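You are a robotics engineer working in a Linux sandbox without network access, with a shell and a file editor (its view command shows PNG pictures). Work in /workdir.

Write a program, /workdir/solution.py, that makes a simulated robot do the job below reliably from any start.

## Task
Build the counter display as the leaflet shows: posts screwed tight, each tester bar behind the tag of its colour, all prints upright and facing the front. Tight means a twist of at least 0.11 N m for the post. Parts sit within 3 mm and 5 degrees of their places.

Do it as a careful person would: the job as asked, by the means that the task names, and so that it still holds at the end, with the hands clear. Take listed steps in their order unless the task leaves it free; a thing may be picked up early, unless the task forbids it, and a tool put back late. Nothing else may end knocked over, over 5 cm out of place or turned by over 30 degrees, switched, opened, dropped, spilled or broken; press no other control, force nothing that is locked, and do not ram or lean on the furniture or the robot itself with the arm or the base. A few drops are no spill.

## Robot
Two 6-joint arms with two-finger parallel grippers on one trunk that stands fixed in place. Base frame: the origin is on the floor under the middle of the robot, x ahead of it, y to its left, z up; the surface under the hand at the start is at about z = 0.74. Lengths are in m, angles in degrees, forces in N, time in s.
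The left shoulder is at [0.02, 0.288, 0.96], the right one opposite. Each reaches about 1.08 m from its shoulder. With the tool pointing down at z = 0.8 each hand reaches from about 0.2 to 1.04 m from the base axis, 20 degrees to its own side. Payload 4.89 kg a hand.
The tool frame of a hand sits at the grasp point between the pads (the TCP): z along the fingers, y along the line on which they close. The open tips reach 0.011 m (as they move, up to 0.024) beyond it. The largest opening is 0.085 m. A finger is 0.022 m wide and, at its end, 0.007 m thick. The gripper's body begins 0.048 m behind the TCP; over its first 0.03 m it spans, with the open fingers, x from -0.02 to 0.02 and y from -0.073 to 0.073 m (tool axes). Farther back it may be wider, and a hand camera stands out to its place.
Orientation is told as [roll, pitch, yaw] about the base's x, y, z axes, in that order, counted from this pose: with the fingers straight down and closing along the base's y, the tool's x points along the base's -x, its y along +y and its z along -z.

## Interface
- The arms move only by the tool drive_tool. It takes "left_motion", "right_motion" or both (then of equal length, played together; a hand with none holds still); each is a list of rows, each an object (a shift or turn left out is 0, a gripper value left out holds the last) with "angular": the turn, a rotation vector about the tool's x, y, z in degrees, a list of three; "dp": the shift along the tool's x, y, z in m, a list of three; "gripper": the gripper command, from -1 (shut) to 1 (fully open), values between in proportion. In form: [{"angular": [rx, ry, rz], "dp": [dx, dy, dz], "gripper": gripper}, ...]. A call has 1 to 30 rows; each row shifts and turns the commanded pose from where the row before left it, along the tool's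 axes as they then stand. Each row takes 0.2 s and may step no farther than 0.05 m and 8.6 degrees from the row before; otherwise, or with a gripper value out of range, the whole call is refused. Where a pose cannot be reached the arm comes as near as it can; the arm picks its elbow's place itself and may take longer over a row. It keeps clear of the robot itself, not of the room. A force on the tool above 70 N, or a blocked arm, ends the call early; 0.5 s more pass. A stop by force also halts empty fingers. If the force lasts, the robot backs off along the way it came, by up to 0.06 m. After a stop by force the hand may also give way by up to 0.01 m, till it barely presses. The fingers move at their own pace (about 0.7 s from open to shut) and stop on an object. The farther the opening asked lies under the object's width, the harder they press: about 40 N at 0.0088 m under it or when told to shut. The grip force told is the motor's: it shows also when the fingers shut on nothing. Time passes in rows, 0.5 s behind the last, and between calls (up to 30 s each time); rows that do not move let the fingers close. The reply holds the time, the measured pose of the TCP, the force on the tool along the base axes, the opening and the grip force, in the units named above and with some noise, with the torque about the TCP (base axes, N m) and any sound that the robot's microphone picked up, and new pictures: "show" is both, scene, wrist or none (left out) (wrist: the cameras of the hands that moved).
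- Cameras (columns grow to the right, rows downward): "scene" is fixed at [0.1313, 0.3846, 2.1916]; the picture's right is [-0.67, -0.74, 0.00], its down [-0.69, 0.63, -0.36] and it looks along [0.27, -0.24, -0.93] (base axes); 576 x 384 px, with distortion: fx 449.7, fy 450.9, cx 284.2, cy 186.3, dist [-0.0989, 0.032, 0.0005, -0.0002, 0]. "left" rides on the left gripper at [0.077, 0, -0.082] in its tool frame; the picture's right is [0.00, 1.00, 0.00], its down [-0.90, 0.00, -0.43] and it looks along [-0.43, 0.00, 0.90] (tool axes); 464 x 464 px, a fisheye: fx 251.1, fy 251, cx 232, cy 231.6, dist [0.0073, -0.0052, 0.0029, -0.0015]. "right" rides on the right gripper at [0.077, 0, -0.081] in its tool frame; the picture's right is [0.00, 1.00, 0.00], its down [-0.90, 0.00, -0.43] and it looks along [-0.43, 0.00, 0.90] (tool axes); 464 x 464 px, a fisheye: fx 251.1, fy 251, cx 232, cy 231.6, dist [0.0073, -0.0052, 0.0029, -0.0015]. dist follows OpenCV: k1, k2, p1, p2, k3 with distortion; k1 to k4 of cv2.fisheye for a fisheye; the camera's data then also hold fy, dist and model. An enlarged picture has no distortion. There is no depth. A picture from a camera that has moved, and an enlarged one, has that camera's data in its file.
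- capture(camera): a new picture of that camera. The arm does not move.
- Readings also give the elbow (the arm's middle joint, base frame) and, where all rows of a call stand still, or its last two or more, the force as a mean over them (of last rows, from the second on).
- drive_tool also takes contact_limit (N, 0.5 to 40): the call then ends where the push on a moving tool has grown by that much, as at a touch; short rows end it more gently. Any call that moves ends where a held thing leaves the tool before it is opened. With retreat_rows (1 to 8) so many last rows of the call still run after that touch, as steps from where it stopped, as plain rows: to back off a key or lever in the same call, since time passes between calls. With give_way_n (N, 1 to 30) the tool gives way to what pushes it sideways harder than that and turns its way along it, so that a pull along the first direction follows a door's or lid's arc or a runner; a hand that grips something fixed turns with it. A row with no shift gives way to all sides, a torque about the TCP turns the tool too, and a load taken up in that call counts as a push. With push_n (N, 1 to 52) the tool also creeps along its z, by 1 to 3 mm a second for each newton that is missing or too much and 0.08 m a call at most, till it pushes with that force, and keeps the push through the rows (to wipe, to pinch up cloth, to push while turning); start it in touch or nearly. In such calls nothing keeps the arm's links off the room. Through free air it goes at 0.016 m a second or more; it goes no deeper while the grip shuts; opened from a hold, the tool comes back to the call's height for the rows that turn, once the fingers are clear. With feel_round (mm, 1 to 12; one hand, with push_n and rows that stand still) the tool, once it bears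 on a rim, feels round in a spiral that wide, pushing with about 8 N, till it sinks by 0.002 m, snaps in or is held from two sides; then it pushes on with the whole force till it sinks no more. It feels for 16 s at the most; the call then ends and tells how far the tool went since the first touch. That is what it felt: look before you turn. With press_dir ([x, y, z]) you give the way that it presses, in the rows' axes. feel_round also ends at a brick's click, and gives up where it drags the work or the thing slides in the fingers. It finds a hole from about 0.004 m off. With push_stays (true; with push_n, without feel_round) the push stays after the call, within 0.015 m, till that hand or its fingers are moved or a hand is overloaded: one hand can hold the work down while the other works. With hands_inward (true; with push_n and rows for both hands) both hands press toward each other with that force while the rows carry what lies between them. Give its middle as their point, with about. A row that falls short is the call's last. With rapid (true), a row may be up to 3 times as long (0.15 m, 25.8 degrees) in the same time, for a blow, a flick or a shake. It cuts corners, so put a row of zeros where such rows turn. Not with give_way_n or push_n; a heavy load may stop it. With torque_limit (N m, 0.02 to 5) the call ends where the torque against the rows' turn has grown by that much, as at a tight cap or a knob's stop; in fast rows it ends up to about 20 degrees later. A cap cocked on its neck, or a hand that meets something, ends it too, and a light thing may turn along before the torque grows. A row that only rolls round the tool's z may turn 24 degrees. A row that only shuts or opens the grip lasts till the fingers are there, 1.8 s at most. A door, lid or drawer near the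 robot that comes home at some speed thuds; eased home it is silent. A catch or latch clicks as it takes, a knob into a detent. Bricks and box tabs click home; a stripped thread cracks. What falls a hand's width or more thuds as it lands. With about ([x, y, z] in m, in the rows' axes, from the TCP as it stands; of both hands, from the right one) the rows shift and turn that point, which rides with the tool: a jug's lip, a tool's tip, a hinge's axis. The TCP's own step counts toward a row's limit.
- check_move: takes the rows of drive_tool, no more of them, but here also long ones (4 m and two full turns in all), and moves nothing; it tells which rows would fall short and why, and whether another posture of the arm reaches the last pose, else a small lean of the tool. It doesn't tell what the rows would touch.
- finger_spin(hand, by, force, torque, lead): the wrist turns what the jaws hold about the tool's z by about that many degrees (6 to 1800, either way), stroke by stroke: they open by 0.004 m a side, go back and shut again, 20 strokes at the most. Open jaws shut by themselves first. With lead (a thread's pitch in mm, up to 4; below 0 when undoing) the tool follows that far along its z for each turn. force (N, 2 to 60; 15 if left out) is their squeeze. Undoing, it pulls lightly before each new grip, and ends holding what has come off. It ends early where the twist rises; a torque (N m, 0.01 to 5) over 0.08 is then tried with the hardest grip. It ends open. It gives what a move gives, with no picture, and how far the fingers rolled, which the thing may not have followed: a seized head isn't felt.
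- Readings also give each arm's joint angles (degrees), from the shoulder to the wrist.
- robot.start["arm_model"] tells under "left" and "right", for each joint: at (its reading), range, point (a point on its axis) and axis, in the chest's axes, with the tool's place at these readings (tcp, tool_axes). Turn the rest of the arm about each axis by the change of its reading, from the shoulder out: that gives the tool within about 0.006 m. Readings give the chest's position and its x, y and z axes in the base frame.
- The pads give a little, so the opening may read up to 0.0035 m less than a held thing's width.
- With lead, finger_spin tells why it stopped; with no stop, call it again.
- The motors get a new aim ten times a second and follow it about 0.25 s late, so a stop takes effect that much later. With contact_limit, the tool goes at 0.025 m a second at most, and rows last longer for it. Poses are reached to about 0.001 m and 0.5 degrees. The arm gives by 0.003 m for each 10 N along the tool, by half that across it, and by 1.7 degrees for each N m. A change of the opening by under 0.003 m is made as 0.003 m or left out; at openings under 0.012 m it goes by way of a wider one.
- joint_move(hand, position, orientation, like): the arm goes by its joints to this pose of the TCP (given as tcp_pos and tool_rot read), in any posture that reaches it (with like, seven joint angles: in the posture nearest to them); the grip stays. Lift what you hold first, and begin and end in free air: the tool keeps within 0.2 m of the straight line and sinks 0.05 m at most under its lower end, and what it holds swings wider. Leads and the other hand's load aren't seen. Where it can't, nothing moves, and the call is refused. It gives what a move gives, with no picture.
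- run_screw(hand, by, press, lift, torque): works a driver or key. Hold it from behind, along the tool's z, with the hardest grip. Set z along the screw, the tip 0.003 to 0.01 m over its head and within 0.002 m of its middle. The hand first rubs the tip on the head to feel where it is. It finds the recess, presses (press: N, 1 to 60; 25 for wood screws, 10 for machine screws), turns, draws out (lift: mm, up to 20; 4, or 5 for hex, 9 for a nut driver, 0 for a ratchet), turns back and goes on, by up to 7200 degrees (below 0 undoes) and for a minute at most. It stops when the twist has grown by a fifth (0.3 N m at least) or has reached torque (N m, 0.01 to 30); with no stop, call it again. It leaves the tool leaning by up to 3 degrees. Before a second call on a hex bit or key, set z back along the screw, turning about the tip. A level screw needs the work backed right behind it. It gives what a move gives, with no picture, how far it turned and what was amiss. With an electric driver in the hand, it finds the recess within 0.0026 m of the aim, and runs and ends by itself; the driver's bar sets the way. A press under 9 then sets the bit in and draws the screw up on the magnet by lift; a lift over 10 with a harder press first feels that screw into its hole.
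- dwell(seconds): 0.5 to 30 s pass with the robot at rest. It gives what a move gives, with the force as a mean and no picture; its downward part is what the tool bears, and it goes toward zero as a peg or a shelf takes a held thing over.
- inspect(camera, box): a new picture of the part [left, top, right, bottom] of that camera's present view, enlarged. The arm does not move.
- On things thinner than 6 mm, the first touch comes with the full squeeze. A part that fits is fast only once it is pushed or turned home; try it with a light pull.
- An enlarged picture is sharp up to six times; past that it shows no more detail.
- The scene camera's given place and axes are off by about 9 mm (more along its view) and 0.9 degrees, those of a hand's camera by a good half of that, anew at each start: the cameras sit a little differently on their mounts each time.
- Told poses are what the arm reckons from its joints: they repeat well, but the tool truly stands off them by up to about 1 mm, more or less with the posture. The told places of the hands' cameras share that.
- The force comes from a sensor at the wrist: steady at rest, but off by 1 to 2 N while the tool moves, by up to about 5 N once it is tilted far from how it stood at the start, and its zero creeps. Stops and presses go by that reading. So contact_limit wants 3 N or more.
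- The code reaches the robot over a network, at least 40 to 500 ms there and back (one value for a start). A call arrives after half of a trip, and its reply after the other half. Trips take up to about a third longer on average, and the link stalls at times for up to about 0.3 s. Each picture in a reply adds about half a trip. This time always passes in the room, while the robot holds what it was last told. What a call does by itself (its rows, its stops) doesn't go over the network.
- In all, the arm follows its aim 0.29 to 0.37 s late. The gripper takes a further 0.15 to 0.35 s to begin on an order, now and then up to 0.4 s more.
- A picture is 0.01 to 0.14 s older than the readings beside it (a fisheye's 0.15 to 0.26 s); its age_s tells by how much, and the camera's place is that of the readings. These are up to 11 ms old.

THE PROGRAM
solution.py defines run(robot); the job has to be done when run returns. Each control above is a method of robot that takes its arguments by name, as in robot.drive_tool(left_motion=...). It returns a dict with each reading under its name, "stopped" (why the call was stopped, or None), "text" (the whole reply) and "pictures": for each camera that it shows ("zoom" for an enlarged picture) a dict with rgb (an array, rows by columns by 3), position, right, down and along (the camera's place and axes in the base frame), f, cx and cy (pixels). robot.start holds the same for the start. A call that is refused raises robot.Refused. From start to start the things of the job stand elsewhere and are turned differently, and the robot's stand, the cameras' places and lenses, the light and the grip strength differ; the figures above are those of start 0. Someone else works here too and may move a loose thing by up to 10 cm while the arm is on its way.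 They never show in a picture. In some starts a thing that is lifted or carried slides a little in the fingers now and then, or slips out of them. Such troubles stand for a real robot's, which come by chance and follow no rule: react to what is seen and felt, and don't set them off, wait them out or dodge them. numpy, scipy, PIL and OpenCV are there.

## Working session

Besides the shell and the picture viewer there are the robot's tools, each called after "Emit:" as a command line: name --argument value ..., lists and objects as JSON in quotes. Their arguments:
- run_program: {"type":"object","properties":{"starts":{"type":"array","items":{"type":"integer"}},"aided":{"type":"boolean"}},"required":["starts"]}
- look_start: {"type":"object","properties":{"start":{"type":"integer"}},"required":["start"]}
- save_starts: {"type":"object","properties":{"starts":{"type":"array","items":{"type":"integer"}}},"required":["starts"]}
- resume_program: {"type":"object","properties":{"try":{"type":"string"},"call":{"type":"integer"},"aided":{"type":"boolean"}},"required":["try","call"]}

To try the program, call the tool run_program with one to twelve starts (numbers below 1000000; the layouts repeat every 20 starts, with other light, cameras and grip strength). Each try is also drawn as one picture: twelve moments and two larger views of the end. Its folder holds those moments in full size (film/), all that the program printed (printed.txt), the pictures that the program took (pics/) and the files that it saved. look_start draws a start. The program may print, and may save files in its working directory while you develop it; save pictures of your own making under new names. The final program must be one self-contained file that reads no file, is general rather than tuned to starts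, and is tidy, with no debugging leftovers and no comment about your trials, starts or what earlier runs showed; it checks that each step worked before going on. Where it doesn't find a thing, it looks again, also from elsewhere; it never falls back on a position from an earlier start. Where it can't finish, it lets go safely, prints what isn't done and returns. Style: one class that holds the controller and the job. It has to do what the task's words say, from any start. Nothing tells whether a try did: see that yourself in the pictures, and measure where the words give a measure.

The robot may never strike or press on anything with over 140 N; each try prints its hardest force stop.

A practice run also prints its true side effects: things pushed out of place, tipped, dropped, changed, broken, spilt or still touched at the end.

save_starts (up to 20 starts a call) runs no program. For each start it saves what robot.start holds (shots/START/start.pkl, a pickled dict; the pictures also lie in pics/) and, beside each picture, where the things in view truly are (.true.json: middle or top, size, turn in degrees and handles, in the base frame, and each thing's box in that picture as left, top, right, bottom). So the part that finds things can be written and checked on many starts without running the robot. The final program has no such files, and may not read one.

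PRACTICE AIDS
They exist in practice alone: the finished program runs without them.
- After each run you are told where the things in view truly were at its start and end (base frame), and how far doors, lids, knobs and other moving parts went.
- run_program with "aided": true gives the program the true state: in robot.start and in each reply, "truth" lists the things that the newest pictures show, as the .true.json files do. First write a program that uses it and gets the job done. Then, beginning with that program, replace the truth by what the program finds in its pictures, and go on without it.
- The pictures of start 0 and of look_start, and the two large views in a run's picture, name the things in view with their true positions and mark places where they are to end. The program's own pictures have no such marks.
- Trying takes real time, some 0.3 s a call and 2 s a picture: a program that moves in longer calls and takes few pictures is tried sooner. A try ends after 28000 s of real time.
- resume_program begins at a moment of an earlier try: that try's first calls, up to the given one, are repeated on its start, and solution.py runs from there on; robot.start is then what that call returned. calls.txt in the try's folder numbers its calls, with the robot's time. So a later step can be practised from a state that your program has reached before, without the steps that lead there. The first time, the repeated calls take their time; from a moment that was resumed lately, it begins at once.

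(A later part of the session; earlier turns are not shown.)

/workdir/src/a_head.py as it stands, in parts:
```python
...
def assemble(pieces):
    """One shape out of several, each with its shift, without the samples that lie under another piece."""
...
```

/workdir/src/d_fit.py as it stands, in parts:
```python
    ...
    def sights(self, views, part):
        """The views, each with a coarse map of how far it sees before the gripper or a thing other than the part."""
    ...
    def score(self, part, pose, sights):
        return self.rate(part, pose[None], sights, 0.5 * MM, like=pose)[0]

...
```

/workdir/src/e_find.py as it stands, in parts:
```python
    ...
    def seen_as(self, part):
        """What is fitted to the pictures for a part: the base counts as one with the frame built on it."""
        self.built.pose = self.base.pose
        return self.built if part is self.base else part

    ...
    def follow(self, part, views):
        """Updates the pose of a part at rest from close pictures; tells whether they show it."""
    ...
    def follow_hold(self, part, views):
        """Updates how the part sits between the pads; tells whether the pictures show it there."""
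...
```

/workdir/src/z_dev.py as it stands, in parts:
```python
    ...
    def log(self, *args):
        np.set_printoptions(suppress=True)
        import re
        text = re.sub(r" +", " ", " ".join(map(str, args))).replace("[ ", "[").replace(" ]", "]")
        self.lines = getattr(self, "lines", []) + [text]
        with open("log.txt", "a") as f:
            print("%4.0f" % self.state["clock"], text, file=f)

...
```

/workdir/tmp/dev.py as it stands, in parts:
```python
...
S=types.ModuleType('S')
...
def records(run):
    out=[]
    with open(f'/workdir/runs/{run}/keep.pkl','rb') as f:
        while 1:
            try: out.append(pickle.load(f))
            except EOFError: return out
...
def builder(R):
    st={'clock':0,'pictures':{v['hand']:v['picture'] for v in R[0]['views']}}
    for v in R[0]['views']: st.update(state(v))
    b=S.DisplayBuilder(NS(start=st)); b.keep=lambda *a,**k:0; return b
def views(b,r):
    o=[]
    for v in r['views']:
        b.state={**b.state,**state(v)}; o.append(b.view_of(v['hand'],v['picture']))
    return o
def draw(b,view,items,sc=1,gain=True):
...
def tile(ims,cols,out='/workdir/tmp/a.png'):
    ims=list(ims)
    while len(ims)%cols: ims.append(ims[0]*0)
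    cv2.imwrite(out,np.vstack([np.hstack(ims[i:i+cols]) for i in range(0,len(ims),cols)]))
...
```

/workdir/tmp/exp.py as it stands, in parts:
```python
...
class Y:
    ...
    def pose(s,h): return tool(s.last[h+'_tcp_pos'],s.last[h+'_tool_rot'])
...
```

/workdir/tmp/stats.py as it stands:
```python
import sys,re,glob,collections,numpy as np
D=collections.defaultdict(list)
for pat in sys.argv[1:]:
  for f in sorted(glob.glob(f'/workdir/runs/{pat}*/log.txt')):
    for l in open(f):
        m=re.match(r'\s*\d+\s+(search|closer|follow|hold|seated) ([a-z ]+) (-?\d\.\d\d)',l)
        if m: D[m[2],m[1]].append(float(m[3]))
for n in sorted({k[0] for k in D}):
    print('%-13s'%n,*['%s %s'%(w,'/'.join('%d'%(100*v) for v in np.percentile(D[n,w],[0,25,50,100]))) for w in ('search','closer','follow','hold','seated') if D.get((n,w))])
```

Emit:
run_program --starts '[62,65,67,69,70,71,72,73,74,75]' --aided true

```text
start 62: the program ran to its end; ended at 1521 s after 453 calls; force stops 1, the hardest at 70 N; side effects: none; picture: runs/023_start62/film.png
truly, at the start (base frame, m): stepped cheek middle [0.657, 0.226, 0.801], turned -88.0 degrees; stepped cheek middle [0.659, 0.179, 0.801], turned -88.0 degrees; display shelf middle [0.605, 0.409, 0.757], turned -13.0 degrees; tester soap bar middle [0.599, -0.272, 0.78], turned -89.0 degrees; scent tag middle [0.713, -0.37, 0.763], turned -89.0 degrees; tester soap bar middle [0.711, -0.269, 0.78], turned -89.0 degrees; scent tag middle [0.601, -0.373, 0.763], turned -89.0 degrees; display shelf middle [0.655, 0.3, 0.757], turned 2.0 degrees; tester soap bar middle [0.655, -0.271, 0.78], turned -89.0 degrees; scent tag middle [0.545, -0.374, 0.763], turned -89.0 degrees; tester soap bar middle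 [0.543, -0.273, 0.78], turned -89.0 degrees; scent tag middle [0.657, -0.372, 0.763], turned -89.0 degrees; header sign middle [0.84, -0.301, 0.792], turned -44.0 degrees; post middle [0.562, -0.441, 0.851], turned 91.0 degrees; post middle [0.642, -0.439, 0.851], turned 91.0 degrees; goods board middle [0.659, -0.331, 0.751], turned -89.0 degrees
truly, at the end (base frame, m): stepped cheek middle [0.671, -0.156, 0.797], turned -90.0 degrees; stepped cheek middle [0.673, 0.116, 0.797], turned -90.0 degrees; display shelf middle [0.708, -0.02, 0.843], turned -90.0 degrees; tester soap bar middle [0.647, 0.042, 0.81], turned -90.0 degrees; scent tag middle [0.616, 0.044, 0.794], turned -90.0 degrees; tester soap bar middle [0.647, -0.084, 0.81], turned -90.0 degrees; scent tag middle [0.615, -0.085, 0.794], turned -90.0 degrees; display shelf middle [0.635, -0.021, 0.783], turned -90.0 degrees; tester soap bar middle [0.719, 0.043, 0.87], turned -90.0 degrees; scent tag middle [0.688, 0.044, 0.854], turned -91.0 degrees; tester soap bar middle [0.719, -0.084, 0.87], turned -90.0 degrees; scent tag middle [0.687, -0.084, 0.854], turned -90.0 degrees; header sign middle [0.776, -0.021, 0.994], turned -90.0 degrees; post middle [0.775, -0.131, 0.861], turned 99.0 degrees; post middle [0.776, 0.089, 0.861], turned 154.0 degrees; room door lever middle [0.113, 0.622, 1.021], turned to -0.0 degrees (shut 0.0, open 40.0)
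truly, parts that move: room door lever turns from 0 (shut) to 40 (open) degrees: -0 at the start, -0 to -0 on the way, -0 at the end
cpu 590 pecks 26  !stop left None 0.0055  TROUBLE the left hand was stopped on its way  TROUBLE no hand can take the charcoal tag to its place  !stop right None 0.0075  TROUBLE the jaws didn't close on the charcoal tag  !stop right stopped in row 7 (right hand): the held thing left the tool; the commanded pose is now the measured one 0.0031

start 65: the program ran to its end; ended at 1132 s after 340 calls; force stops 0; side effects: none; picture: runs/023_start65/film.png
truly, at the start (base frame, m): stepped cheek middle [0.694, 0.261, 0.801], turned -87.0 degrees; stepped cheek middle [0.696, 0.214, 0.801], turned -87.0 degrees; display shelf middle [0.685, 0.423, 0.757], turned 3.0 degrees; tester soap bar middle [0.649, -0.275, 0.78], turned -90.0 degrees; scent tag middle [0.761, -0.376, 0.763], turned -90.0 degrees; tester soap bar middle [0.761, -0.275, 0.78], turned -90.0 degrees; scent tag middle [0.649, -0.376, 0.763], turned -90.0 degrees; display shelf middle [0.69, 0.335, 0.757], turned 3.0 degrees; tester soap bar middle [0.705, -0.275, 0.78], turned -90.0 degrees; scent tag middle [0.593, -0.376, 0.763], turned -90.0 degrees; tester soap bar middle [0.593, -0.275, 0.78], turned -90.0 degrees; scent tag middle [0.705, -0.376, 0.763], turned -90.0 degrees; header sign middle [0.941, -0.301, 0.785], turned -93.0 degrees; post middle [0.608, -0.443, 0.851], turned 90.0 degrees; post middle [0.688, -0.443, 0.851], turned 90.0 degrees; display base middle [0.743, -0.02, 0.756], turned -90.0 degrees
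truly, at the end (base frame, m): stepped cheek middle [0.719, -0.157, 0.797], turned -90.0 degrees; stepped cheek middle [0.721, 0.115, 0.797], turned -91.0 degrees; display shelf middle [0.756, -0.021, 0.843], turned -90.0 degrees; tester soap bar middle [0.696, 0.042, 0.81], turned -90.0 degrees; scent tag middle [0.664, 0.043, 0.794], turned -90.0 degrees; tester soap bar middle [0.695, -0.087, 0.81], turned -90.0 degrees; scent tag middle [0.663, -0.085, 0.794], turned -90.0 degrees; display shelf middle [0.684, -0.021, 0.783], turned -90.0 degrees; tester soap bar middle [0.767, 0.043, 0.87], turned -90.0 degrees; scent tag middle [0.737, 0.044, 0.854], turned -90.0 degrees; tester soap bar middle [0.767, -0.085, 0.87], turned -90.0 degrees; scent tag middle [0.736, -0.085, 0.854], turned -91.0 degrees; header sign middle [0.824, -0.022, 0.994], turned -90.0 degrees; post middle [0.823, -0.131, 0.861], turned 91.0 degrees; post middle [0.824, 0.089, 0.861], turned 98.0 degrees
truly, parts that move: room door lever turns from 0 (shut) to 40 (open) degrees: -0 at the start, -0 to -0 on the way, -0 at the end
cpu 348 pecks 17

start 67: the program ran to its end; ended at 1904 s after 447 calls; force stops 0; side effects: none; picture: runs/023_start67/film.png
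truly, at the start (base frame, m): stepped cheek middle [0.569, 0.247, 0.801], turned -88.0 degrees; stepped cheek middle [0.571, 0.2, 0.801], turned -88.0 degrees; display shelf middle [0.563, 0.409, 0.757], turned 2.0 degrees; tester soap bar middle [0.499, -0.275, 0.78], turned -90.0 degrees; scent tag middle [0.611, -0.376, 0.763], turned -90.0 degrees; tester soap bar middle [0.611, -0.275, 0.78], turned -90.0 degrees; scent tag middle [0.499, -0.376, 0.763], turned -90.0 degrees; display shelf middle [0.566, 0.321, 0.757], turned 2.0 degrees; tester soap bar middle [0.555, -0.275, 0.78], turned -90.0 degrees; scent tag middle [0.443, -0.376, 0.763], turned -90.0 degrees; tester soap bar middle [0.443, -0.275, 0.78], turned -90.0 degrees; scent tag middle [0.555, -0.376, 0.763], turned -90.0 degrees; header sign middle [0.799, -0.364, 0.785], turned -105.0 degrees; post middle [0.458, -0.443, 0.851], turned 90.0 degrees; post middle [0.538, -0.443, 0.851], turned 90.0 degrees; display base middle [0.593, -0.02, 0.756], turned -90.0 degrees
truly, at the end (base frame, m): stepped cheek middle [0.571, -0.156, 0.797], turned -90.0 degrees; stepped cheek middle [0.571, 0.116, 0.797], turned -90.0 degrees; display shelf middle [0.608, -0.02, 0.843], turned -90.0 degrees; tester soap bar middle [0.499, -0.275, 0.78], turned -90.0 degrees; scent tag middle [0.514, 0.043, 0.794], turned -91.0 degrees; tester soap bar middle [0.611, -0.275, 0.78], turned -90.0 degrees; scent tag middle [0.515, -0.085, 0.794], turned -90.0 degrees; display shelf middle [0.535, -0.02, 0.783], turned -90.0 degrees; tester soap bar middle [0.555, -0.275, 0.78], turned -90.0 degrees; scent tag middle [0.443, -0.376, 0.763], turned -90.0 degrees; tester soap bar middle [0.443, -0.275, 0.78],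 turned -90.0 degrees; scent tag middle [0.555, -0.376, 0.763], turned -90.0 degrees; header sign middle [0.799, -0.364, 0.785], turned -105.0 degrees; post middle [0.675, -0.13, 0.861], turned 102.0 degrees; post middle [0.674, 0.09, 0.861], turned 98.0 degrees; shelf board middle [0.577, 0.317, 0.75], turned -87.0 degrees
Stopped: the jaws didn't close on the charcoal tag. Not done: charcoal tag, oat tag, mint bar, rose bar, charcoal bar, oat bar, header
cpu 786 pecks 13  TROUBLE the left hand met something on its way to the charcoal tag  TROUBLE the jaws didn't close on the charcoal tag  TROUBLE the left hand met something on its way to the charcoal tag  TROUBLE the left hand met something on its way to the charcoal tag  TROUBLE the jaws didn't close on the charcoal tag

start 69: the program ran to its end; ended at 1316 s after 373 calls; force stops 0; side effects: none; picture: runs/023_start69/film.png
truly, at the start (base frame, m): stepped cheek middle [0.529, 0.236, 0.801], turned -92.0 degrees; stepped cheek middle [0.528, 0.189, 0.801], turned -92.0 degrees; display shelf middle [0.564, 0.426, 0.757], turned 0.0 degrees; tester soap bar middle [0.499, -0.274, 0.78], turned -90.0 degrees; scent tag middle [0.611, -0.376, 0.763], turned -90.0 degrees; tester soap bar middle [0.611, -0.275, 0.78], turned -90.0 degrees; scent tag middle [0.499, -0.375, 0.763], turned -90.0 degrees; display shelf middle [0.532, 0.31, 0.757], turned -2.0 degrees; tester soap bar middle [0.555, -0.275, 0.78], turned -90.0 degrees; scent tag middle [0.443, -0.375, 0.763], turned -90.0 degrees; tester soap bar middle [0.443, -0.274, 0.78], turned -90.0 degrees; scent tag middle [0.555, -0.376, 0.763], turned -90.0 degrees; header sign middle [0.823, -0.246, 0.785], turned 97.0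 degrees; post middle [0.458, -0.442, 0.851], turned 90.0 degrees; post middle [0.538, -0.443, 0.851], turned 90.0 degrees; display base middle [0.593, -0.02, 0.756], turned -90.0 degrees
truly, at the end (base frame, m): stepped cheek middle [0.571, -0.157, 0.797], turned -90.0 degrees; stepped cheek middle [0.571, 0.115, 0.797], turned -90.0 degrees; display shelf middle [0.608, -0.02, 0.843], turned -90.0 degrees; tester soap bar middle [0.546, 0.043, 0.81], turned -90.0 degrees; scent tag middle [0.515, 0.043, 0.794], turned -90.0 degrees; tester soap bar middle [0.546, -0.085, 0.81], turned -90.0 degrees; scent tag middle [0.515, -0.086, 0.794], turned -90.0 degrees; display shelf middle [0.535, -0.021, 0.783], turned -90.0 degrees; tester soap bar middle [0.62, 0.043, 0.87], turned -90.0 degrees; scent tag middle [0.588, 0.044, 0.854], turned -90.0 degrees; tester soap bar middle [0.619, -0.085, 0.87], turned -90.0 degrees; scent tag middle [0.588, -0.085, 0.854], turned -90.0 degrees; header sign middle [0.676, -0.021, 0.994], turned -90.0 degrees; post middle [0.675, -0.131, 0.861], turned 71.0 degrees; post middle [0.675, 0.089, 0.861], turned 92.0 degrees; shelf board middle [0.532, 0.304, 0.75], turned -92.0 degrees
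cpu 416 pecks 15  TROUBLE the right hand met something on its way to the charcoal tag  !stop right stopped in row 5 (right hand): the held thing left the tool; the commanded pose is now the measured one 0.0095  TROUBLE the charcoal tag has left the fingers

start 70: the program ran to its end; ended at 1497 s after 329 calls; force stops 0; side effects: none; picture: runs/023_start70/film.png
truly, at the start (base frame, m): stepped cheek middle [0.529, 0.29, 0.801], turned -89.0 degrees; stepped cheek middle [0.53, 0.243, 0.801], turned -89.0 degrees; display shelf middle [0.556, 0.477, 0.757], turned 19.0 degrees; tester soap bar middle [0.499, -0.225, 0.78], turned -90.0 degrees; scent tag middle [0.611, -0.326, 0.763], turned -90.0 degrees; tester soap bar middle [0.611, -0.225, 0.78], turned -90.0 degrees; scent tag middle [0.499, -0.326, 0.763], turned -90.0 degrees; display shelf middle [0.528, 0.364, 0.757], turned 1.0 degrees; tester soap bar middle [0.555, -0.225, 0.78], turned -90.0 degrees; scent tag middle [0.443, -0.326, 0.763], turned -90.0 degrees; tester soap bar middle [0.443, -0.225, 0.78], turned -90.0 degrees; scent tag middle [0.555, -0.326, 0.763], turned -90.0 degrees; header sign middle [0.798, -0.136, 0.785], turned -85.0 degrees; post middle [0.458, -0.393, 0.851], turned 90.0 degrees; post middle [0.538, -0.393, 0.851], turned 90.0 degrees; display base middle [0.593, 0.03, 0.756], turned -90.0 degrees
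truly, at the end (base frame, m): stepped cheek middle [0.568, -0.107, 0.797], turned -90.0 degrees; stepped cheek middle [0.57, 0.165, 0.797], turned -90.0 degrees; display shelf middle [0.605, 0.029, 0.843], turned -90.0 degrees; tester soap bar middle [0.49, -0.23, 0.781], turned -88.0 degrees; scent tag middle [0.512, 0.092, 0.794], turned -90.0 degrees; tester soap bar middle [0.597, -0.225, 0.78], turned -88.0 degrees; scent tag middle [0.511, -0.036, 0.794], turned -91.0 degrees; display shelf middle [0.531, 0.029, 0.783], turned -90.0 degrees; tester soap bar middle [0.541, -0.227, 0.78], turned -88.0 degrees; scent tag middle [0.433, -0.333, 0.763], turned -88.0 degrees; tester soap bar middle [0.428, -0.238, 0.78], turned -87.0 degrees; scent tag middle [0.545, -0.328, 0.763], turned -88.0 degrees; header sign middle [0.798, -0.136, 0.785], turned -85.0 degrees; post middle [0.673, -0.081, 0.861], turned 66.0 degrees; post middle [0.674, 0.139, 0.861], turned 96.0 degrees; shelf board middle [0.528, 0.358, 0.75], turned -89.0 degrees
Stopped: no hand can take the charcoal tag to its place. Not done: charcoal tag, oat tag, mint bar, rose bar, charcoal bar, oat bar, header
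cpu 623 pecks 9  TROUBLE the jaws didn't close on the charcoal tag  TROUBLE no hand can take the charcoal tag to its place  TROUBLE no hand can take the charcoal tag to its place  TROUBLE no hand can take the charcoal tag to its place  TROUBLE no hand can take the charcoal tag to its place

start 71: the program ran to its end; ended at 1239 s after 341 calls; force stops 0; side effects: none; picture: runs/023_start71/film.png
truly, at the start (base frame, m): stepped cheek middle [0.613, 0.298, 0.801], turned -91.0 degrees; stepped cheek middle [0.612, 0.251, 0.801], turned -91.0 degrees; display shelf middle [0.615, 0.46, 0.757], turned -1.0 degrees; tester soap bar middle [0.547, -0.223, 0.78], turned -87.0 degrees; scent tag middle [0.665, -0.318, 0.763], turned -87.0 degrees; tester soap bar middle [0.659, -0.218, 0.78], turned -87.0 degrees; scent tag middle [0.553, -0.324, 0.763], turned -87.0 degrees; display shelf middle [0.614, 0.372, 0.757], turned -1.0 degrees; tester soap bar middle [0.603, -0.22, 0.78], turned -87.0 degrees; scent tag middle [0.497, -0.327, 0.763], turned -87.0 degrees; tester soap bar middle [0.492, -0.226, 0.78], turned -87.0 degrees; scent tag middle [0.609, -0.321, 0.763], turned -87.0 degrees; header sign middle [0.767, -0.324, 0.793], turned 59.0 degrees; post middle [0.515, -0.393, 0.851], turned 93.0 degrees; post middle [0.595, -0.389, 0.851], turned 93.0 degrees; display base middle [0.643, 0.03, 0.756], turned -90.0 degrees
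truly, at the end (base frame, m): stepped cheek middle [0.621, -0.106, 0.797], turned -90.0 degrees; stepped cheek middle [0.62, 0.166, 0.797], turned -90.0 degrees; display shelf middle [0.657, 0.03, 0.843], turned -90.0 degrees; tester soap bar middle [0.596, 0.094, 0.81], turned -90.0 degrees; scent tag middle [0.564, 0.094, 0.794], turned -90.0 degrees; tester soap bar middle [0.595, -0.034, 0.81], turned -90.0 degrees; scent tag middle [0.564, -0.034, 0.794], turned -90.0 degrees; display shelf middle [0.584, 0.03, 0.783], turned -90.0 degrees; tester soap bar middle [0.669, 0.094, 0.87], turned -90.0 degrees; scent tag middle [0.637, 0.093, 0.854], turned -90.0 degrees; tester soap bar middle [0.668, -0.035, 0.87], turned -90.0 degrees; scent tag middle [0.637, -0.035, 0.854], turned -90.0 degrees; header sign middle [0.724, 0.03, 0.994], turned -90.0 degrees; post middle [0.724, -0.08, 0.861], turned 68.0 degrees; post middle [0.724, 0.14, 0.861], turned 95.0 degrees; shelf board middle [0.614, 0.366, 0.75], turned -91.0 degrees
cpu 432 pecks 15

start 72: the program ran to its end; ended at 1332 s after 387 calls; force stops 0; side effects: none; picture: runs/023_start72/film.png
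truly, at the start (base frame, m): stepped cheek middle [0.72, 0.234, 0.801], turned -89.0 degrees; stepped cheek middle [0.721, 0.187, 0.801], turned -89.0 degrees; display shelf middle [0.71, 0.429, 0.757], turned -3.0 degrees; tester soap bar middle [0.649, -0.275, 0.78], turned -90.0 degrees; scent tag middle [0.761, -0.376, 0.763], turned -90.0 degrees; tester soap bar middle [0.761, -0.275, 0.78], turned -90.0 degrees; scent tag middle [0.649, -0.376, 0.763], turned -90.0 degrees; display shelf middle [0.719, 0.308, 0.757], turned 1.0 degrees; tester soap bar middle [0.705, -0.275, 0.78], turned -90.0 degrees; scent tag middle [0.593, -0.376, 0.763], turned -90.0 degrees; tester soap bar middle [0.593, -0.275, 0.78], turned -90.0 degrees; scent tag middle [0.705, -0.376, 0.763], turned -90.0 degrees; header sign middle [0.909, -0.24, 0.785], turned -77.0 degrees; post middle [0.608, -0.443, 0.851], turned 90.0 degrees; post middle [0.688, -0.443, 0.851], turned 90.0 degrees; goods board middle [0.708, -0.335, 0.751], turned -90.0 degrees
truly, at the end (base frame, m): stepped cheek middle [0.72, -0.157, 0.797], turned -90.0 degrees; stepped cheek middle [0.721, 0.115, 0.797], turned -90.0 degrees; display shelf middle [0.756, -0.021, 0.843], turned -90.0 degrees; tester soap bar middle [0.696, 0.042, 0.81], turned -90.0 degrees; scent tag middle [0.665, 0.042, 0.794], turned -90.0 degrees; tester soap bar middle [0.696, -0.085, 0.81], turned -90.0 degrees; scent tag middle [0.664, -0.086, 0.794], turned -91.0 degrees; display shelf middle [0.684, -0.021, 0.783], turned -90.0 degrees; tester soap bar middle [0.767, 0.042, 0.87], turned -90.0 degrees; scent tag middle [0.736, 0.043, 0.854], turned -91.0 degrees; tester soap bar middle [0.767, -0.085, 0.87], turned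 -90.0 degrees; scent tag middle [0.735, -0.085, 0.854], turned -90.0 degrees; header sign middle [0.825, -0.021, 0.994], turned -90.0 degrees; post middle [0.823, -0.131, 0.861], turned 94.0 degrees; post middle [0.825, 0.089, 0.861], turned 71.0 degrees
truly, parts that move: room door lever turns from 0 (shut) to 40 (open) degrees: -0 at the start, -0 to -0 on the way, -0 at the end
cpu 533 pecks 26  !stop left None 0.0054  TROUBLE the left hand was stopped on its way

start 73: the program ran to its end; ended at 1268 s after 337 calls; force stops 0; side effects: none; picture: runs/023_start73/film.png
truly, at the start (base frame, m): stepped cheek middle [0.639, 0.267, 0.801], turned -97.0 degrees; stepped cheek middle [0.634, 0.221, 0.801], turned -97.0 degrees; display shelf middle [0.603, 0.43, 0.757], turned -176.0 degrees; tester soap bar middle [0.599, -0.275, 0.78], turned -90.0 degrees; scent tag middle [0.711, -0.376, 0.763], turned -90.0 degrees; tester soap bar middle [0.711, -0.275, 0.78], turned -90.0 degrees; scent tag middle [0.599, -0.376, 0.763], turned -90.0 degrees; display shelf middle [0.648, 0.341, 0.757], turned -7.0 degrees; tester soap bar middle [0.655, -0.275, 0.78], turned -90.0 degrees; scent tag middle [0.543, -0.376, 0.763], turned -90.0 degrees; tester soap bar middle [0.543, -0.275, 0.78], turned -90.0 degrees; scent tag middle [0.655, -0.376, 0.763], turned -90.0 degrees; header sign middle [0.867, -0.369, 0.791], turned 18.0 degrees; post middle [0.558, -0.443, 0.851], turned 90.0 degrees; post middle [0.638, -0.443, 0.851], turned 90.0 degrees; display base middle [0.693, -0.02, 0.756], turned -90.0 degrees
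truly, at the end (base frame, m): stepped cheek middle [0.674, -0.154, 0.803], turned -90.0 degrees; stepped cheek middle [0.673, 0.118, 0.797], turned -90.0 degrees; display shelf middle [0.603, 0.43, 0.757], turned -176.0 degrees; tester soap bar middle [0.599, -0.275, 0.78], turned -90.0 degrees; scent tag middle [0.711, -0.376, 0.763], turned -90.0 degrees; tester soap bar middle [0.711, -0.275, 0.78], turned -90.0 degrees; scent tag middle [0.599, -0.376, 0.763], turned -90.0 degrees; display shelf middle [0.636, -0.018, 0.789], turned -90.0 degrees; tester soap bar middle [0.655, -0.275, 0.78], turned -90.0 degrees; scent tag middle [0.543, -0.376, 0.763], turned -90.0 degrees; tester soap bar middle [0.543, -0.275, 0.78], turned -90.0 degrees; scent tag middle [0.655, -0.376, 0.763], turned -90.0 degrees; header sign middle [0.867, -0.369, 0.791], turned 18.0 degrees; post middle [0.776, -0.128, 0.861], turned 94.0 degrees; post middle [0.777, 0.092, 0.861], turned 97.0 degrees; shelf board middle [0.647, 0.335, 0.75], turned -97.0 degrees
Stopped: the shelf is nowhere to be seen. Not done: shelf, shelf, mint tag, rose tag, charcoal tag, oat tag, mint bar, rose bar, charcoal bar, oat bar, header
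cpu 542 pecks 29  TROUBLE the shelf doesn't go into its seat  TROUBLE the shelf doesn't go into its seat  TROUBLE the shelf doesn't sit in its place  TROUBLE the shelf is nowhere to be seen

start 74: the program ran to its end; ended at 1345 s after 319 calls; force stops 0; side effects: none; picture: runs/023_start74/film.png
truly, at the start (base frame, m): stepped cheek middle [0.608, 0.377, 0.801], turned -90.0 degrees; stepped cheek middle [0.608, 0.33, 0.801], turned -90.0 degrees; display shelf middle [0.639, 0.57, 0.757], turned 10.0 degrees; tester soap bar middle [0.549, -0.125, 0.78], turned -90.0 degrees; scent tag middle [0.661, -0.226, 0.763], turned -90.0 degrees; tester soap bar middle [0.661, -0.125, 0.78], turned -90.0 degrees; scent tag middle [0.549, -0.226, 0.763], turned -90.0 degrees; display shelf middle [0.608, 0.451, 0.757], turned 0.0 degrees; tester soap bar middle [0.605, -0.125, 0.78], turned -90.0 degrees; scent tag middle [0.493, -0.226, 0.763], turned -90.0 degrees; tester soap bar middle [0.493, -0.125, 0.78], turned -90.0 degrees; scent tag middle [0.605, -0.226, 0.763], turned -90.0 degrees; header sign middle [0.792, -0.188, 0.792], turned -55.0 degrees; post middle [0.508, -0.293, 0.851], turned 90.0 degrees; post middle [0.588, -0.293, 0.851], turned 90.0 degrees; goods board middle [0.608, -0.185, 0.751], turned -90.0 degrees
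truly, at the end (base frame, m): stepped cheek middle [0.618, -0.009, 0.797], turned -90.0 degrees; stepped cheek middle [0.616, 0.263, 0.803], turned -90.0 degrees; display shelf middle [0.639, 0.57, 0.757], turned 10.0 degrees; tester soap bar middle [0.549, -0.125, 0.78], turned -90.0 degrees; scent tag middle [0.661, -0.226, 0.763], turned -90.0 degrees; tester soap bar middle [0.661, -0.125, 0.78], turned -90.0 degrees; scent tag middle [0.549, -0.226, 0.763], turned -90.0 degrees; display shelf middle [0.579, 0.128, 0.789], turned -89.0 degrees; tester soap bar middle [0.605, -0.125, 0.78], turned -90.0 degrees; scent tag middle [0.493, -0.226, 0.763], turned -90.0 degrees; tester soap bar middle [0.493, -0.125, 0.78], turned -90.0 degrees; scent tag middle [0.605, -0.226, 0.763], turned -90.0 degrees; header sign middle [0.792, -0.188, 0.792], turned -55.0 degrees; post middle [0.723, 0.019, 0.861], turned 94.0 degrees; post middle [0.723, 0.239, 0.861], turned 122.0 degrees; shelf board middle [0.608, 0.445, 0.75], turned -90.0 degrees
Stopped: the shelf is nowhere to be seen. Not done: shelf, shelf, mint tag, rose tag, charcoal tag, oat tag, mint bar, rose bar, charcoal bar, oat bar, header
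cpu 642 pecks 21  TROUBLE the shelf doesn't sit in its place  !stop left stopped in row 10 (left hand): the arm was blocked; the commanded pose is now the measured one 0.1427  TROUBLE the left hand was stopped on its way  TROUBLE the shelf is nowhere to be seen

start 75: the program ran to its end; ended at 1555 s after 390 calls; force stops 1, the hardest at 70 N; side effects: none; picture: runs/023_start75/film.png
truly, at the start (base frame, m): stepped cheek middle [0.538, 0.231, 0.801], turned -96.0 degrees; stepped cheek middle [0.533, 0.184, 0.801], turned -96.0 degrees; display shelf middle [0.572, 0.424, 0.757], turned 0.0 degrees; tester soap bar middle [0.499, -0.275, 0.78], turned -90.0 degrees; scent tag middle [0.611, -0.376, 0.763], turned -90.0 degrees; tester soap bar middle [0.611, -0.275, 0.78], turned -90.0 degrees; scent tag middle [0.499, -0.376, 0.763], turned -90.0 degrees; display shelf middle [0.559, 0.29, 0.757], turned -11.0 degrees; tester soap bar middle [0.555, -0.275, 0.78], turned -90.0 degrees; scent tag middle [0.443, -0.376, 0.763], turned -90.0 degrees; tester soap bar middle [0.443, -0.275, 0.78], turned -90.0 degrees; scent tag middle [0.555, -0.376, 0.763], turned -90.0 degrees; header sign middle [0.734, -0.372, 0.792], turned 117.0 degrees; post middle [0.458, -0.443, 0.851], turned 90.0 degrees; post middle [0.538, -0.443, 0.851], turned 90.0 degrees; display base middle [0.593, -0.02, 0.756], turned -90.0 degrees
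truly, at the end (base frame, m): stepped cheek middle [0.57, -0.156, 0.797], turned -90.0 degrees; stepped cheek middle [0.571, 0.116, 0.797], turned -90.0 degrees; display shelf middle [0.607, -0.021, 0.843], turned -90.0 degrees; tester soap bar middle [0.495, -0.278, 0.78], turned -89.0 degrees; scent tag middle [0.513, 0.042, 0.794], turned -91.0 degrees; tester soap bar middle [0.607, -0.276, 0.78], turned -89.0 degrees; scent tag middle [0.514, -0.086, 0.794], turned -90.0 degrees; display shelf middle [0.534, -0.021, 0.783], turned -90.0 degrees; tester soap bar middle [0.551, -0.277, 0.78], turned -89.0 degrees; scent tag middle [0.589, 0.041, 0.855], turned -95.0 degrees; tester soap bar middle [0.44, -0.278, 0.78], turned -89.0 degrees; scent tag middle [0.553, -0.377, 0.763], turned -89.0 degrees; header sign middle [0.732, -0.371, 0.792], turned 118.0 degrees; post middle [0.674, -0.13, 0.861], turned 93.0 degrees; post middle [0.675, 0.09, 0.861], turned 69.0 degrees; shelf board middle [0.546, 0.299, 0.75], turned -96.0 degrees
Stopped: the left hand was stopped on its way. Not done: charcoal tag, oat tag, mint bar, rose bar, charcoal bar, oat bar, header
cpu 658 pecks 11  TROUBLE the jaws didn't close on the charcoal tag  TROUBLE the jaws didn't close on the charcoal tag  TROUBLE the left hand met something on its way to the charcoal tag  TROUBLE the charcoal tag doesn't sit in its place  !stop left stopped in row 11 (left hand): the arm was blocked; the commanded pose is now the measured one 0.0219  TROUBLE the left hand was stopped on its way
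```

```bash
cd /workdir; for s in 62 67 69 70 75; do echo "--$s"; grep -m9 "tag" runs/023_start$s/log.txt | grep charc | cut -c1-110; done; for s in 73 74; do echo "--$s"; awk '/== cheek/{p=1} /== post/{p=0} p' runs/023_start$s/log.txt | grep -v "plan\|shut" | cut -c1-130; done
```

```text
--62
 218  search charcoal tag 0.37 [544.8 -375. 763.8] [-0.2 -0.1 -178.5]
 241  closer charcoal tag 0.36 [544.7 -375.2 763.] [0. 0. -178.4]
 241  search charcoal tag 0.37 [689.3 -224.6 764.2] [-0.2 0.1 -67.9]
 273  closer charcoal tag 0.24 [689.1 -223.3 765.7] [0. -0. 108.8]
 273  search charcoal tag 0.48 [518. -217.8 744.8] [-70.6 68.5 70.6]
 304  closer charcoal tag 0.51 [519.9 -217.8 745.6] [-70.1 68.7 70.1]
--67
 216  search charcoal tag 0.37 [441.8 -376.3 765.1] [0. 0. 0.2]
 248  closer charcoal tag 0.37 [441.9 -376.3 765.2] [0. 0. 0.1]
 248  search charcoal tag 0.37 [441.8 -376.3 764.9] [-0. 0. -179.7]
 273  closer charcoal tag 0.37 [441.7 -376.4 764.5] [0. -0. 0.8]
 273  search charcoal tag 0.54 [464.2 -218.3 743.] [69.5 69.2 -69.5]
 310  closer charcoal tag 0.36 [470.2 -218.8 749.9] [-69.6 69.1 69.3]
--69
 160  search charcoal tag 0.48 [441.8 -376.5 762.7] [0. -0. 180.]
 191  closer charcoal tag 0.48 [441.6 -376.7 762.3] [0. 0.3 179.5]
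 191  search charcoal tag 0.48 [441.9 -376.4 763.2] [0.3 0.1 179.4]
 191  search charcoal tag 0.57 [410.1 -226.9 743.8] [127.1 0.3 -127.2]
--70
 265  search charcoal tag 0.32 [442.7 -327.1 762.9] [0. -0. 0.7]
 296  closer charcoal tag 0.33 [442.8 -326.9 763.7] [-0.1 -0.3 0.9]
 296  search charcoal tag 0.36 [405.2 -217. 760.9] [0. 0. 179.9]
 342  closer charcoal tag 0.31 [412.3 -220.8 764.9] [-0. -0. -179.]
 342  search charcoal tag 0.49 [408.9 -177.7 743.7] [-0.3 90. 0.3]
 372  closer charcoal tag 0.50 [420.8 -167.5 750.6] [68.9 69.6 -68.9]
--75
 249  search charcoal tag 0.29 [442.8 -375.5 765.6] [0.2 0.1 179.7]
 280  closer charcoal tag 0.29 [442.9 -375.4 765.8] [-0. 0. -0.1]
 280  search charcoal tag 0.28 [531.1 -229.2 761.6] [0. 0. -74.8]
 316  closer charcoal tag 0.00 
--73
 258 == cheek
 290  follow cheek 0.64 [-0.9 1.3 0.3] [0.3 0.2 0.1] | err [-0.1 0.3 -0.] y-97.0 t0
 302  hold cheek 0.57 [-0.2 -0.1 0.2] [-0.7 -0.4 0.6] | err [-0.1 0.9 -0.1] y-90.0 t0
 302  follow base 0.71 [-0.4 -0.3 -0.8] [0. 0. 0.2] | err [0.7 1. -0.3] y-90.0 t0
 310  peck [0. 0.] [-0.1 -0.2 9.6] [0.8, -0.4, -0.3]
 312  push [0.2 -0.1 6.9] [0.3, -0.5, -0.3]
 317  peck [-0.4 0.2] [-1.1 -0. 5.9] [-0.1, -0.4, -0.3]
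 319  push [-0.2 0.2 3.5] [-0.1, 0.1, 1.1]
 324  follow base 0.75 [-0. -0. 0.] [0.1 0. -0.] | err [0.7 1. -0.3] y-90.0 t0
 324  seated cheek 0.52 [-0.3 0.2 1.6] [0.1 -0.4 0.4] | err [2.2 0.2 -4.5] y-90.0 t6
 324 == cheek
 331  follow cheek 0.60 [-0.8 1.2 0.2] [0.2 -0.1 0.5] | err [0.3 0.8 0.1] y-97.0 t0
 346  hold cheek 0.53 [0.7 0.7 -2.2] [-0. 1.2 0.1] | err [0.2 0.4 -1.9] y-90.0 t0
 346  follow base 0.65 [-0.8 0.1 -0.2] [-0.1 -0. 0.1] | err [-0.2 1.1 -0.4] y-90.0 t0
 355  peck [0. 0.] [0.8 -0.1 -2.6] [1.4, 0.5, 3.5]
 359  follow base 0.68 [-0.5 0.3 0.2] [-0.2 0.1 0.1] | err [-0.6 1.4 -0.2] y-90.0 t0
 359  seated cheek 0.63 [-0. -0.5 -0.8] [0.3 -0.2 -0.] | err [0.2 0.9 -0.4] y-90.0 t0
--74
 337 == cheek
 367  follow cheek 0.62 [-0.8 -0.2 0.6] [0. 0.3 -0.1] | err [-0.1 0.6 1.1] y-90.0 t0
 378  hold cheek 0.63 [0.4 -0.7 -0.] [0.3 -0.2 0.2] | err [0.2 0.4 0.7] y-89.0 t1
 378  follow base 0.67 [-1.4 -0.6 1.6] [0. -0. 0.] | err [-2.2 0.4 2.4] y-90.0 t0
 386  peck [0. 0.] [-0.1 -0.7 9.9] [0.0, -0.1, -0.1]
 388  push [0.2 -0.2 1.6] [0.4, 1.3, 1.0]
 392  follow base 0.75 [2.5 0.5 -2.2] [0.2 0. -0.2] | err [0.3 0.9 0.3] y-90.0 t0
 392  seated cheek 0.60 [-0.1 -0.2 0.5] [-0.1 0.3 0.2] | err [5.6 0.5 -4.7] y-90.0 t6
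 392 == cheek
 400  follow cheek 0.59 [-0.3 0.1 -0.2] [0.1 -0. 0.] | err [-0.2 0.8 1.] y-90.0 t0
 415  hold cheek 0.53 [0.1 0.1 -0.3] [-0.3 -0. 0.2] | err [-0.2 0.4 0.8] y-89.0 t0
 415  follow base 0.63 [-1.7 -0.1 0.7] [-0. -0. 0.2] | err [-1.4 0.8 0.9] y-90.0 t0
 424  peck [0. 0.] [-0. -0.7 0.3] [0.1, 0.2, 0.9]
 428  follow base 0.61 [0.1 0.1 0.1] [-0.2 0. -0.] | err [-1.2 0.9 1.] y-90.0 t0
 428  seated cheek 0.64 [-0.1 0.1 -0.2] [0.1 -0.1 0.2] | err [-0.3 0.8 0.8] y-90.0 t0
```

```bash
cd /workdir; for s in 62 72 74 75; do echo "--$s"; grep -B2 -A1 '!stop' runs/023_start$s/log.txt | cut -c1-130; done; grep -h "70 N\|blocked" runs/023_start*/calls.txt | cut -c1-200 | head; ls runs/023_start74; python tmp/stats.py 023
```

```text
--62
 877 == shelf
 877  plan shelf left cost 0.0 width 0.056 along [0. -0. -1.] [0. 0. 23.]
 886  !stop left None 0.0055
 886  TROUBLE the left hand was stopped on its way
--
1087  follow charcoal tag 0.49 [1.1 1.4 -1.3] [-0. 0.1 0.1] | err [-33.1 146.9 -19.3] y-89.0 t0
1094  shut right 0.0032 0.1 [0.1, 1.6, 1.5]
1097  !stop right None 0.0075
1097  TROUBLE the jaws didn't close on the charcoal tag
--
1331  follow rose bar 0.65 [-0.3 1. 0.6] [-0.2 -0.1 0.2] | err [-0.6 0.4 2.2] y-89.0 t90
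1338  shut right 0.0212 43.5 [-0.6, 1.2, 1.5]
1339  !stop right stopped in row 7 (right hand): the held thing left the tool; the commanded pose is now the measured one 0.0031
1339  TROUBLE the rose bar has left the fingers
--72
 930 == shelf
 930  plan shelf left cost 0.0 width 0.056 along [0. -0. -1.] [0. 0. 23.]
 939  !stop left None 0.0054
 939  TROUBLE the left hand was stopped on its way
--74
 975  search shelf 0.00 
 975  search shelf 0.00 
1009  !stop left stopped in row 10 (left hand): the arm was blocked; the commanded pose is now the measured one 0.1427
1009  TROUBLE the left hand was stopped on its way
--75
1496  search charcoal tag 0.44 [507.5 208.1 748.1] [-66. 71.3 66.]
1526  closer charcoal tag 0.42 [510.4 215.3 757.6] [73.5 66.5 -73.5]
1550  !stop left stopped in row 11 (left hand): the arm was blocked; the commanded pose is now the measured one 0.0219
1550  TROUBLE the left hand was stopped on its way
calls.txt
film
film.png
keep.pkl
log.txt
pics
printed.txt
solution.py
base          follow 38/54/62/75
charcoal bar  search 41/42/47/56 closer 42/48/50/57 follow 46/53/56/59 hold 34/37/42/49 seated 51/54/59/64
charcoal tag  search 0/33/40/56 closer 0/31/43/70 follow 15/42/46/71 hold 41/49/52/56 seated 32/44/60/63
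cheek         search 47/54/57/63 closer 56/56/57/66 follow 53/58/60/65 hold 47/56/59/65 seated 52/60/63/66
header        search 53/59/60/68 closer 66/66/66/66 follow 56/59/64/73 hold 32/44/47/52 seated 52/54/63/67
mint bar      search 63/66/68/75 follow 52/63/66/74 hold 42/54/60/62 seated 59/61/66/73
mint tag      search 42/45/59/68 closer 42/43/45/51 follow 79/80/82/86 hold 50/55/56/59 seated 74/76/77/79
oat bar       search 35/55/56/65 closer 50/52/53/64 follow 46/50/53/60 hold 43/54/55/56 seated 59/69/71/72
oat tag       search 43/47/48/64 closer 38/44/47/53 follow 71/75/76/80 hold 47/49/50/55 seated 70/76/78/80
post          search 54/61/63/73 closer 53/53/53/53 follow 55/61/64/73 hold 51/60/62/69 seated 51/59/62/71
rose bar      search 61/66/67/77 follow 63/64/65/75 hold 57/59/62/66 seated 64/70/71/75
rose tag      search 52/57/61/67 closer 53/53/53/53 follow 75/78/80/86 hold 45/50/54/60 seated 50/76/78/82
shelf         search 0/0/13/80 follow 48/62/68/77 hold 62/66/68/73 seated 48/70/71/80
```

```bash
cd /workdir; cat > tmp/pecks.py <<'EOF'
import sys,re,glob,collections,numpy as np
D=collections.defaultdict(list)
for pat in sys.argv[1:]:
  for f in sorted(glob.glob(f'/workdir/runs/{pat}*/log.txt')):
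    for blk in open(f).read().split(' == ')[1:]:
        kind=blk.split('\n')[0].split()[-1]; P=re.findall(r'(peck|push) (?:\[.*?\] )?\[(.*?)\] \[[^\]]*,',blk)
        z=[('p' if w=='push' else '')+'%.0f'%float(m.split()[2]) for w,m in P]
        if z: D[kind].append(','.join(z[:9])+('..%d'%len(z) if len(z)>9 else '')+('@'+f.split('start')[1].split('/')[0] if len(z)>1 else ''))
for k,v in D.items(): print(k,*v)
EOF
python tmp/pecks.py 023
```

```text
cheek 11,11,11,12,2@62 -0 11,1@65 0 11,11,1@67 10,0@67 2 1 1 -0 0 0 1 0 10,p7,6,p4@73 -3 10,p2@74 0 1 11,0@75
post 0 -1 -1 -2 -1 -1 -1 -1 -2 6,-3@70 -2 -1 -1 -1 1 8,-1@73 -2 -1 7,-2@75 -1
shelf 13,13,13,13,13,12,13,12,p0@62 1 14,7,p0@65 0 13,7,p7,-0@67 1 0 6,p6@69 -1 -1 -0 0 14,14,14,14,15,15,15,14,14..13@72 0 18,12,12,13,12,12,13,12,p12..25@73 12,12,12,12,12,12,12,12,13..20@74 -1 1
tag 8,p-2@62 -1 -1 -1 -1 -0 -1 -2 -1 -1 9,p-1@69 -0 9,p-1@69 -1 -1 7,p-2@70 9,p-1@71 -1 -1 -1 8,p-1@72 -1 9,p-2@72 -1 -1 8,p-1@75 -5
bar -0 1 -0 -0 -0 0 -1 -0 1 1 -2 0 8,p0@71 -0 -1 1 -0 0 -3 -1
header -2 -1 -0 12,p-1@71 -0
```

```bash
cd /workdir; for s in 62 72; do echo "--$s"; awk '/== shelf/{n++} /== mint tag/{n=9} n==1' runs/023_start$s/log.txt | grep -v "plan\|shut" | cut -c1-118|sed 's/\] \[[^]]*, [^]]*\]$/]/'; done; awk '/== rose bar/{n=1} /== charcoal bar/{n=0} n' runs/023_start62/log.txt | cut -c1-120; awk '/== shelf/{n++} /== mint tag/{n=9} n==2' runs/023_start69/log.txt | cut -c1-120
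```

```text
--62
 805 == shelf
 819  follow shelf 0.72 [-0.2 0.8 0.6] [-2. 0.3 0.] | err [-0.4 0.9 1.1] y2.0 t0
 833  hold shelf 0.66 [-0.8 0. -5.2] [0. 0.1 0.2] | err [-0.5 0.4 0.4] y-90.0 t0
 833  follow base 0.51 [-0.7 2.8 -0.] [-0.1 0.6 -0.9] | err [-0.4 1.7 0.6] y-90.0 t0
 837  hold shelf 0.65 [0.3 0.1 -0.2] [0. 0. -0.] | err [0.2 1. 0.9] y-91.0 t1
 837  follow base 0.47 [0.2 -0.2 -0.2] [-0. -0. 0.2] | err [-0.2 1.5 0.4] y-90.0 t0
 844  peck [0. 0.] [0. -0.5 12.6]
 846  peck [0. 0.6] [-0.6 -0.2 13.]
 849  peck [0.4 0.8] [0.3 0.2 13.]
 852  peck [0.4 1.2] [0.6 1.7 13.1]
 855  hold shelf 0.65 [-0.3 0.2 0.3] [0.2 -0. 0.1] | err [-0.6 0.9 0.6] y-91.0 t1
 855  follow base 0.49 [0.6 -0.4 -0.5] [0. -0. 0.3] | err [0.4 1.1 -0.1] y-90.0 t0
 862  peck [0. 0.] [-0.3 -0.2 13.]
 865  peck [0.6 0.2] [-0.2 -0.4 12.2]
 867  peck [0.8 0.6] [0.7 0.6 12.6]
 870  peck [1.2 -0.8] [0.1 -0.9 11.7]
 873  push [-0.5 -0.7 0.1]
 877  follow base 0.59 [-0.2 -0.6 -0.4] [0.2 -0.2 0.3] | err [0.2 0.5 -0.6] y-90.0 t0
 877  seated shelf 0.67 [-0.1 0.3 0.5] [0.2 -0.1 0.] | err [0.3 0.1 0.9] y-90.0 t0
--72
 845 == shelf
 859  follow shelf 0.74 [-0.3 1.4 0.8] [-1.3 0.3 0.] | err [-1.4 0.6 0.8] y1.0 t0
 874  hold shelf 0.66 [-1. -0.9 0.1] [-0. -0. 0.1] | err [-1.2 1.3 0.4] y-90.0 t0
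 874  follow base 0.45 [-1.5 3.9 -1.] [-0.5 -0.1 -1.] | err [-1.3 2.9 -0.4] y-90.0 t0
 879  hold shelf 0.67 [0. -0.1 -0.7] [0. 0. -0.1] | err [-0.7 0.4 1.] y-92.0 t1
 879  follow base 0.45 [0.7 -0.5 -0.5] [0. 0.1 0.3] | err [-0.6 2.5 -0.9] y-90.0 t0
 886  peck [0. 0.] [0.2 -0.1 14.5]
 889  peck [-0.2 0.6] [-0. 0.3 14.4]
 891  peck [-0.2 1.2] [0.2 1.3 14.5]
 894  peck [-1.4 -0.4] [-1.5 -0.3 14.4]
 897  hold shelf 0.67 [0.2 0.1 0.3] [0.7 0.1 0.] | err [-0.8 0.6 0.7] y-91.0 t0
 897  follow base 0.44 [-0.2 -0.3 -0.] [0. 0.1 0.1] | err [-0.9 2.2 -0.9] y-90.0 t0
 904  peck [0. 0.] [0.6 -0.5 14.8]
 907  peck [-0.2 0.4] [-0.3 0.5 14.9]
 910  peck [0.6 0.8] [0.6 0.8 14.7]
 913  peck [-1.2 -0.6] [-1.1 -0.8 14.]
 915  peck [-1. 1.2] [-1. 1. 13.7]
 918  peck [1.8 0.2] [1.1 -0.3 14.3]
 921  peck [0.6 2.] [0.5 1.2 12.5]
 923  peck [0.2 -2.2] [-0.2 -1.7 11.3]
 926  push [0. -2.3 0.7]
 930  follow base 0.62 [-0.2 -1.1 0.6] [0.5 0.2 0.6] | err [-1.1 1.1 -0.4] y-90.0 t0
 930  seated shelf 0.71 [-0.3 -0.1 0.2] [0.4 -0.2 -0.1] | err [-1.2 0.5 0.7] y-90.0 t0
1323 == rose bar
1323  plan rose bar right cost 0.6 width 0.021 along [0. -0. -1.] [0. 0. 72.]
1331  follow rose bar 0.65 [-0.3 1. 0.6] [-0.2 -0.1 0.2] | err [-0.6 0.4 2.2] y-89.0 t90
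1338  shut right 0.0212 43.5 [-0.6, 1.2, 1.5]
1339  !stop right stopped in row 7 (right hand): the held thing left the tool; the commanded pose is now the measured on
1339  TROUBLE the rose bar has left the fingers
1354  search rose bar 0.67 [710. -269.4 782.9] [0.1 -0. -178.8]
1354  plan rose bar right cost 0.9 width 0.021 along [0. -0. -1.] [0. 0. 72.]
1377  follow rose bar 0.63 [-0.1 0.6 -0.2] [-0.1 -0. 0.1] | err [-0.1 0.3 2.7] y-89.0 t90
1383  shut right 0.0212 43.8 [-0.2, 0.9, 1.0]
1390  hold rose bar 0.66 [0.4 -0.3 0.1] [0.6 0.6 0.1] | err [-0.5 0.2 2.] y-90.0 t89
1390  follow shelf 0.52 [-0.3 -0.2 -0.3] [0. 0. -0.1] | err [-0.1 0.4 1.7] y-90.0 t0
1398  peck [0. 0.] [0.9 0.4 0.7] [-0.3, 0.5, 1.7]
1402  follow shelf 0.54 [-0.2 -0.1 -0.4] [0. 0. -0.] | err [-0.3 0.2 1.4] y-90.0 t0
1402  seated rose bar 0.71 [0.5 0.5 1.2] [-1.5 0.1 0.2] | err [-0.2 -0.2 3.3] y-90.0 t90
 741 == shelf
 741  plan shelf left cost 0.0 width 0.056 along [0. -0. -1.] [0. 0. 23.]
 752  follow shelf 0.74 [-0.4 0. 1.2] [-1.2 0.1 0.1] | err [-1.1 -0.1 0.6] y0.0 t0
 760  shut left 0.056 43.3 [0.3, -1.1, 3.0]
 769  hold shelf 0.71 [-1. 0.3 -0.2] [-0.1 0.1 0.] | err [-1.2 0.7 0.7] y-90.0 t1
 769  follow base 0.57 [-0.2 0.1 -0.1] [0.1 -0. 0.1] | err [-1.1 1.3 -0.7] y-90.0 t0
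 779  peck [0. 0.] [0. 0.4 6.1] [0.3, -0.8, 0.4]
 781  push [0. 0.2 6.1] [0.0, -0.9, 1.3]
 785  follow base 0.63 [0.4 -0.1 0.4] [-0.1 -0. 0.] | err [-0.7 1.1 -0.3] y-90.0 t0
 785  seated shelf 0.74 [0.2 0.1 0.2] [0.2 -0.1 0.2] | err [-0.4 0.3 0.4] y-90.0 t0
```

```bash
cd /workdir/tmp; cat >> dev.py <<'EOF'
_restore=restore
def restore(b,r):
    o=_restore(b,r); key=tuple(t.placed and t.carrier is b.base for t in b.things)
    if getattr(b,'key',None)!=key:
        b.key=key; b.built.members=[b.base]+[t for t,k in zip(b.things,key) if k]
        b.built.shape=S.assemble([(b.base.shape,0*S.Z)]+[(t.shape,t.seat[:3,3]/S.MM) for t in b.built.members[1:]])
    return o
def held(b,r):
    """the part that a hover or seated record is about"""
    P=restore(b,r); return [p for p in P if p.placed][-1] if r['name']=='seated' else [p for p in P if not p.placed][0]
EOF
cat > t22.py <<'EOF'
from dev import *
ims=[]
for run in ('023_start62','023_start72'):
    R=records(run); b=builder(R); b.log=lambda *a:print(*a)
    r=[r for r in R if r['name']=='hover' and r['part']=='shelf'][0]; p=held(b,r); V=views(b,r); b.robot.truth=r['truth']
    b.follow_hold(p,V); old=b.base.pose.copy(); m=b.seen_as(b.base); s=b.sights(V,m); print(b.score(m,old,s),np.ravel(b.terms))
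    ims+=[draw(b,v,[(m,old)],1) for v in V]
    b.follow(b.base,V); print(np.ravel(b.terms)); ims+=[draw(b,V[1],[(m,b.base.pose)],1)]
tile([cv2.resize(i,(464,464)) for i in ims],3)
EOF
python t22.py
```

```text
  hold shelf 0.67 [-0.8  0.  -5.2] [ 0.  -0.   0.2] | err [-0.5  0.4  0.4] y-90.0 t0
0.317139691520217 [0.37 0.87 0.68 0.03]
  follow base 0.49 [ 0.   1.6 -1. ] [ 0.1  0.3 -0.1] | err [ 0.3  0.5 -0.4] y-90.0 t0
[0.57 0.86 0.7  0.03]
  hold shelf 0.66 [-1.  -0.9  0.1] [-0.  -0.   0.1] | err [-1.2  1.3  0.4] y-90.0 t0
0.11455192516100124 [0.14 0.82 0.69 0.03]
  follow base 0.46 [-1.3  4.1 -0.9] [-0.6  0.1 -1.1] | err [-1.   3.2 -0.3] y-90.0 t0
[0.54 0.83 0.73 0.03]
```

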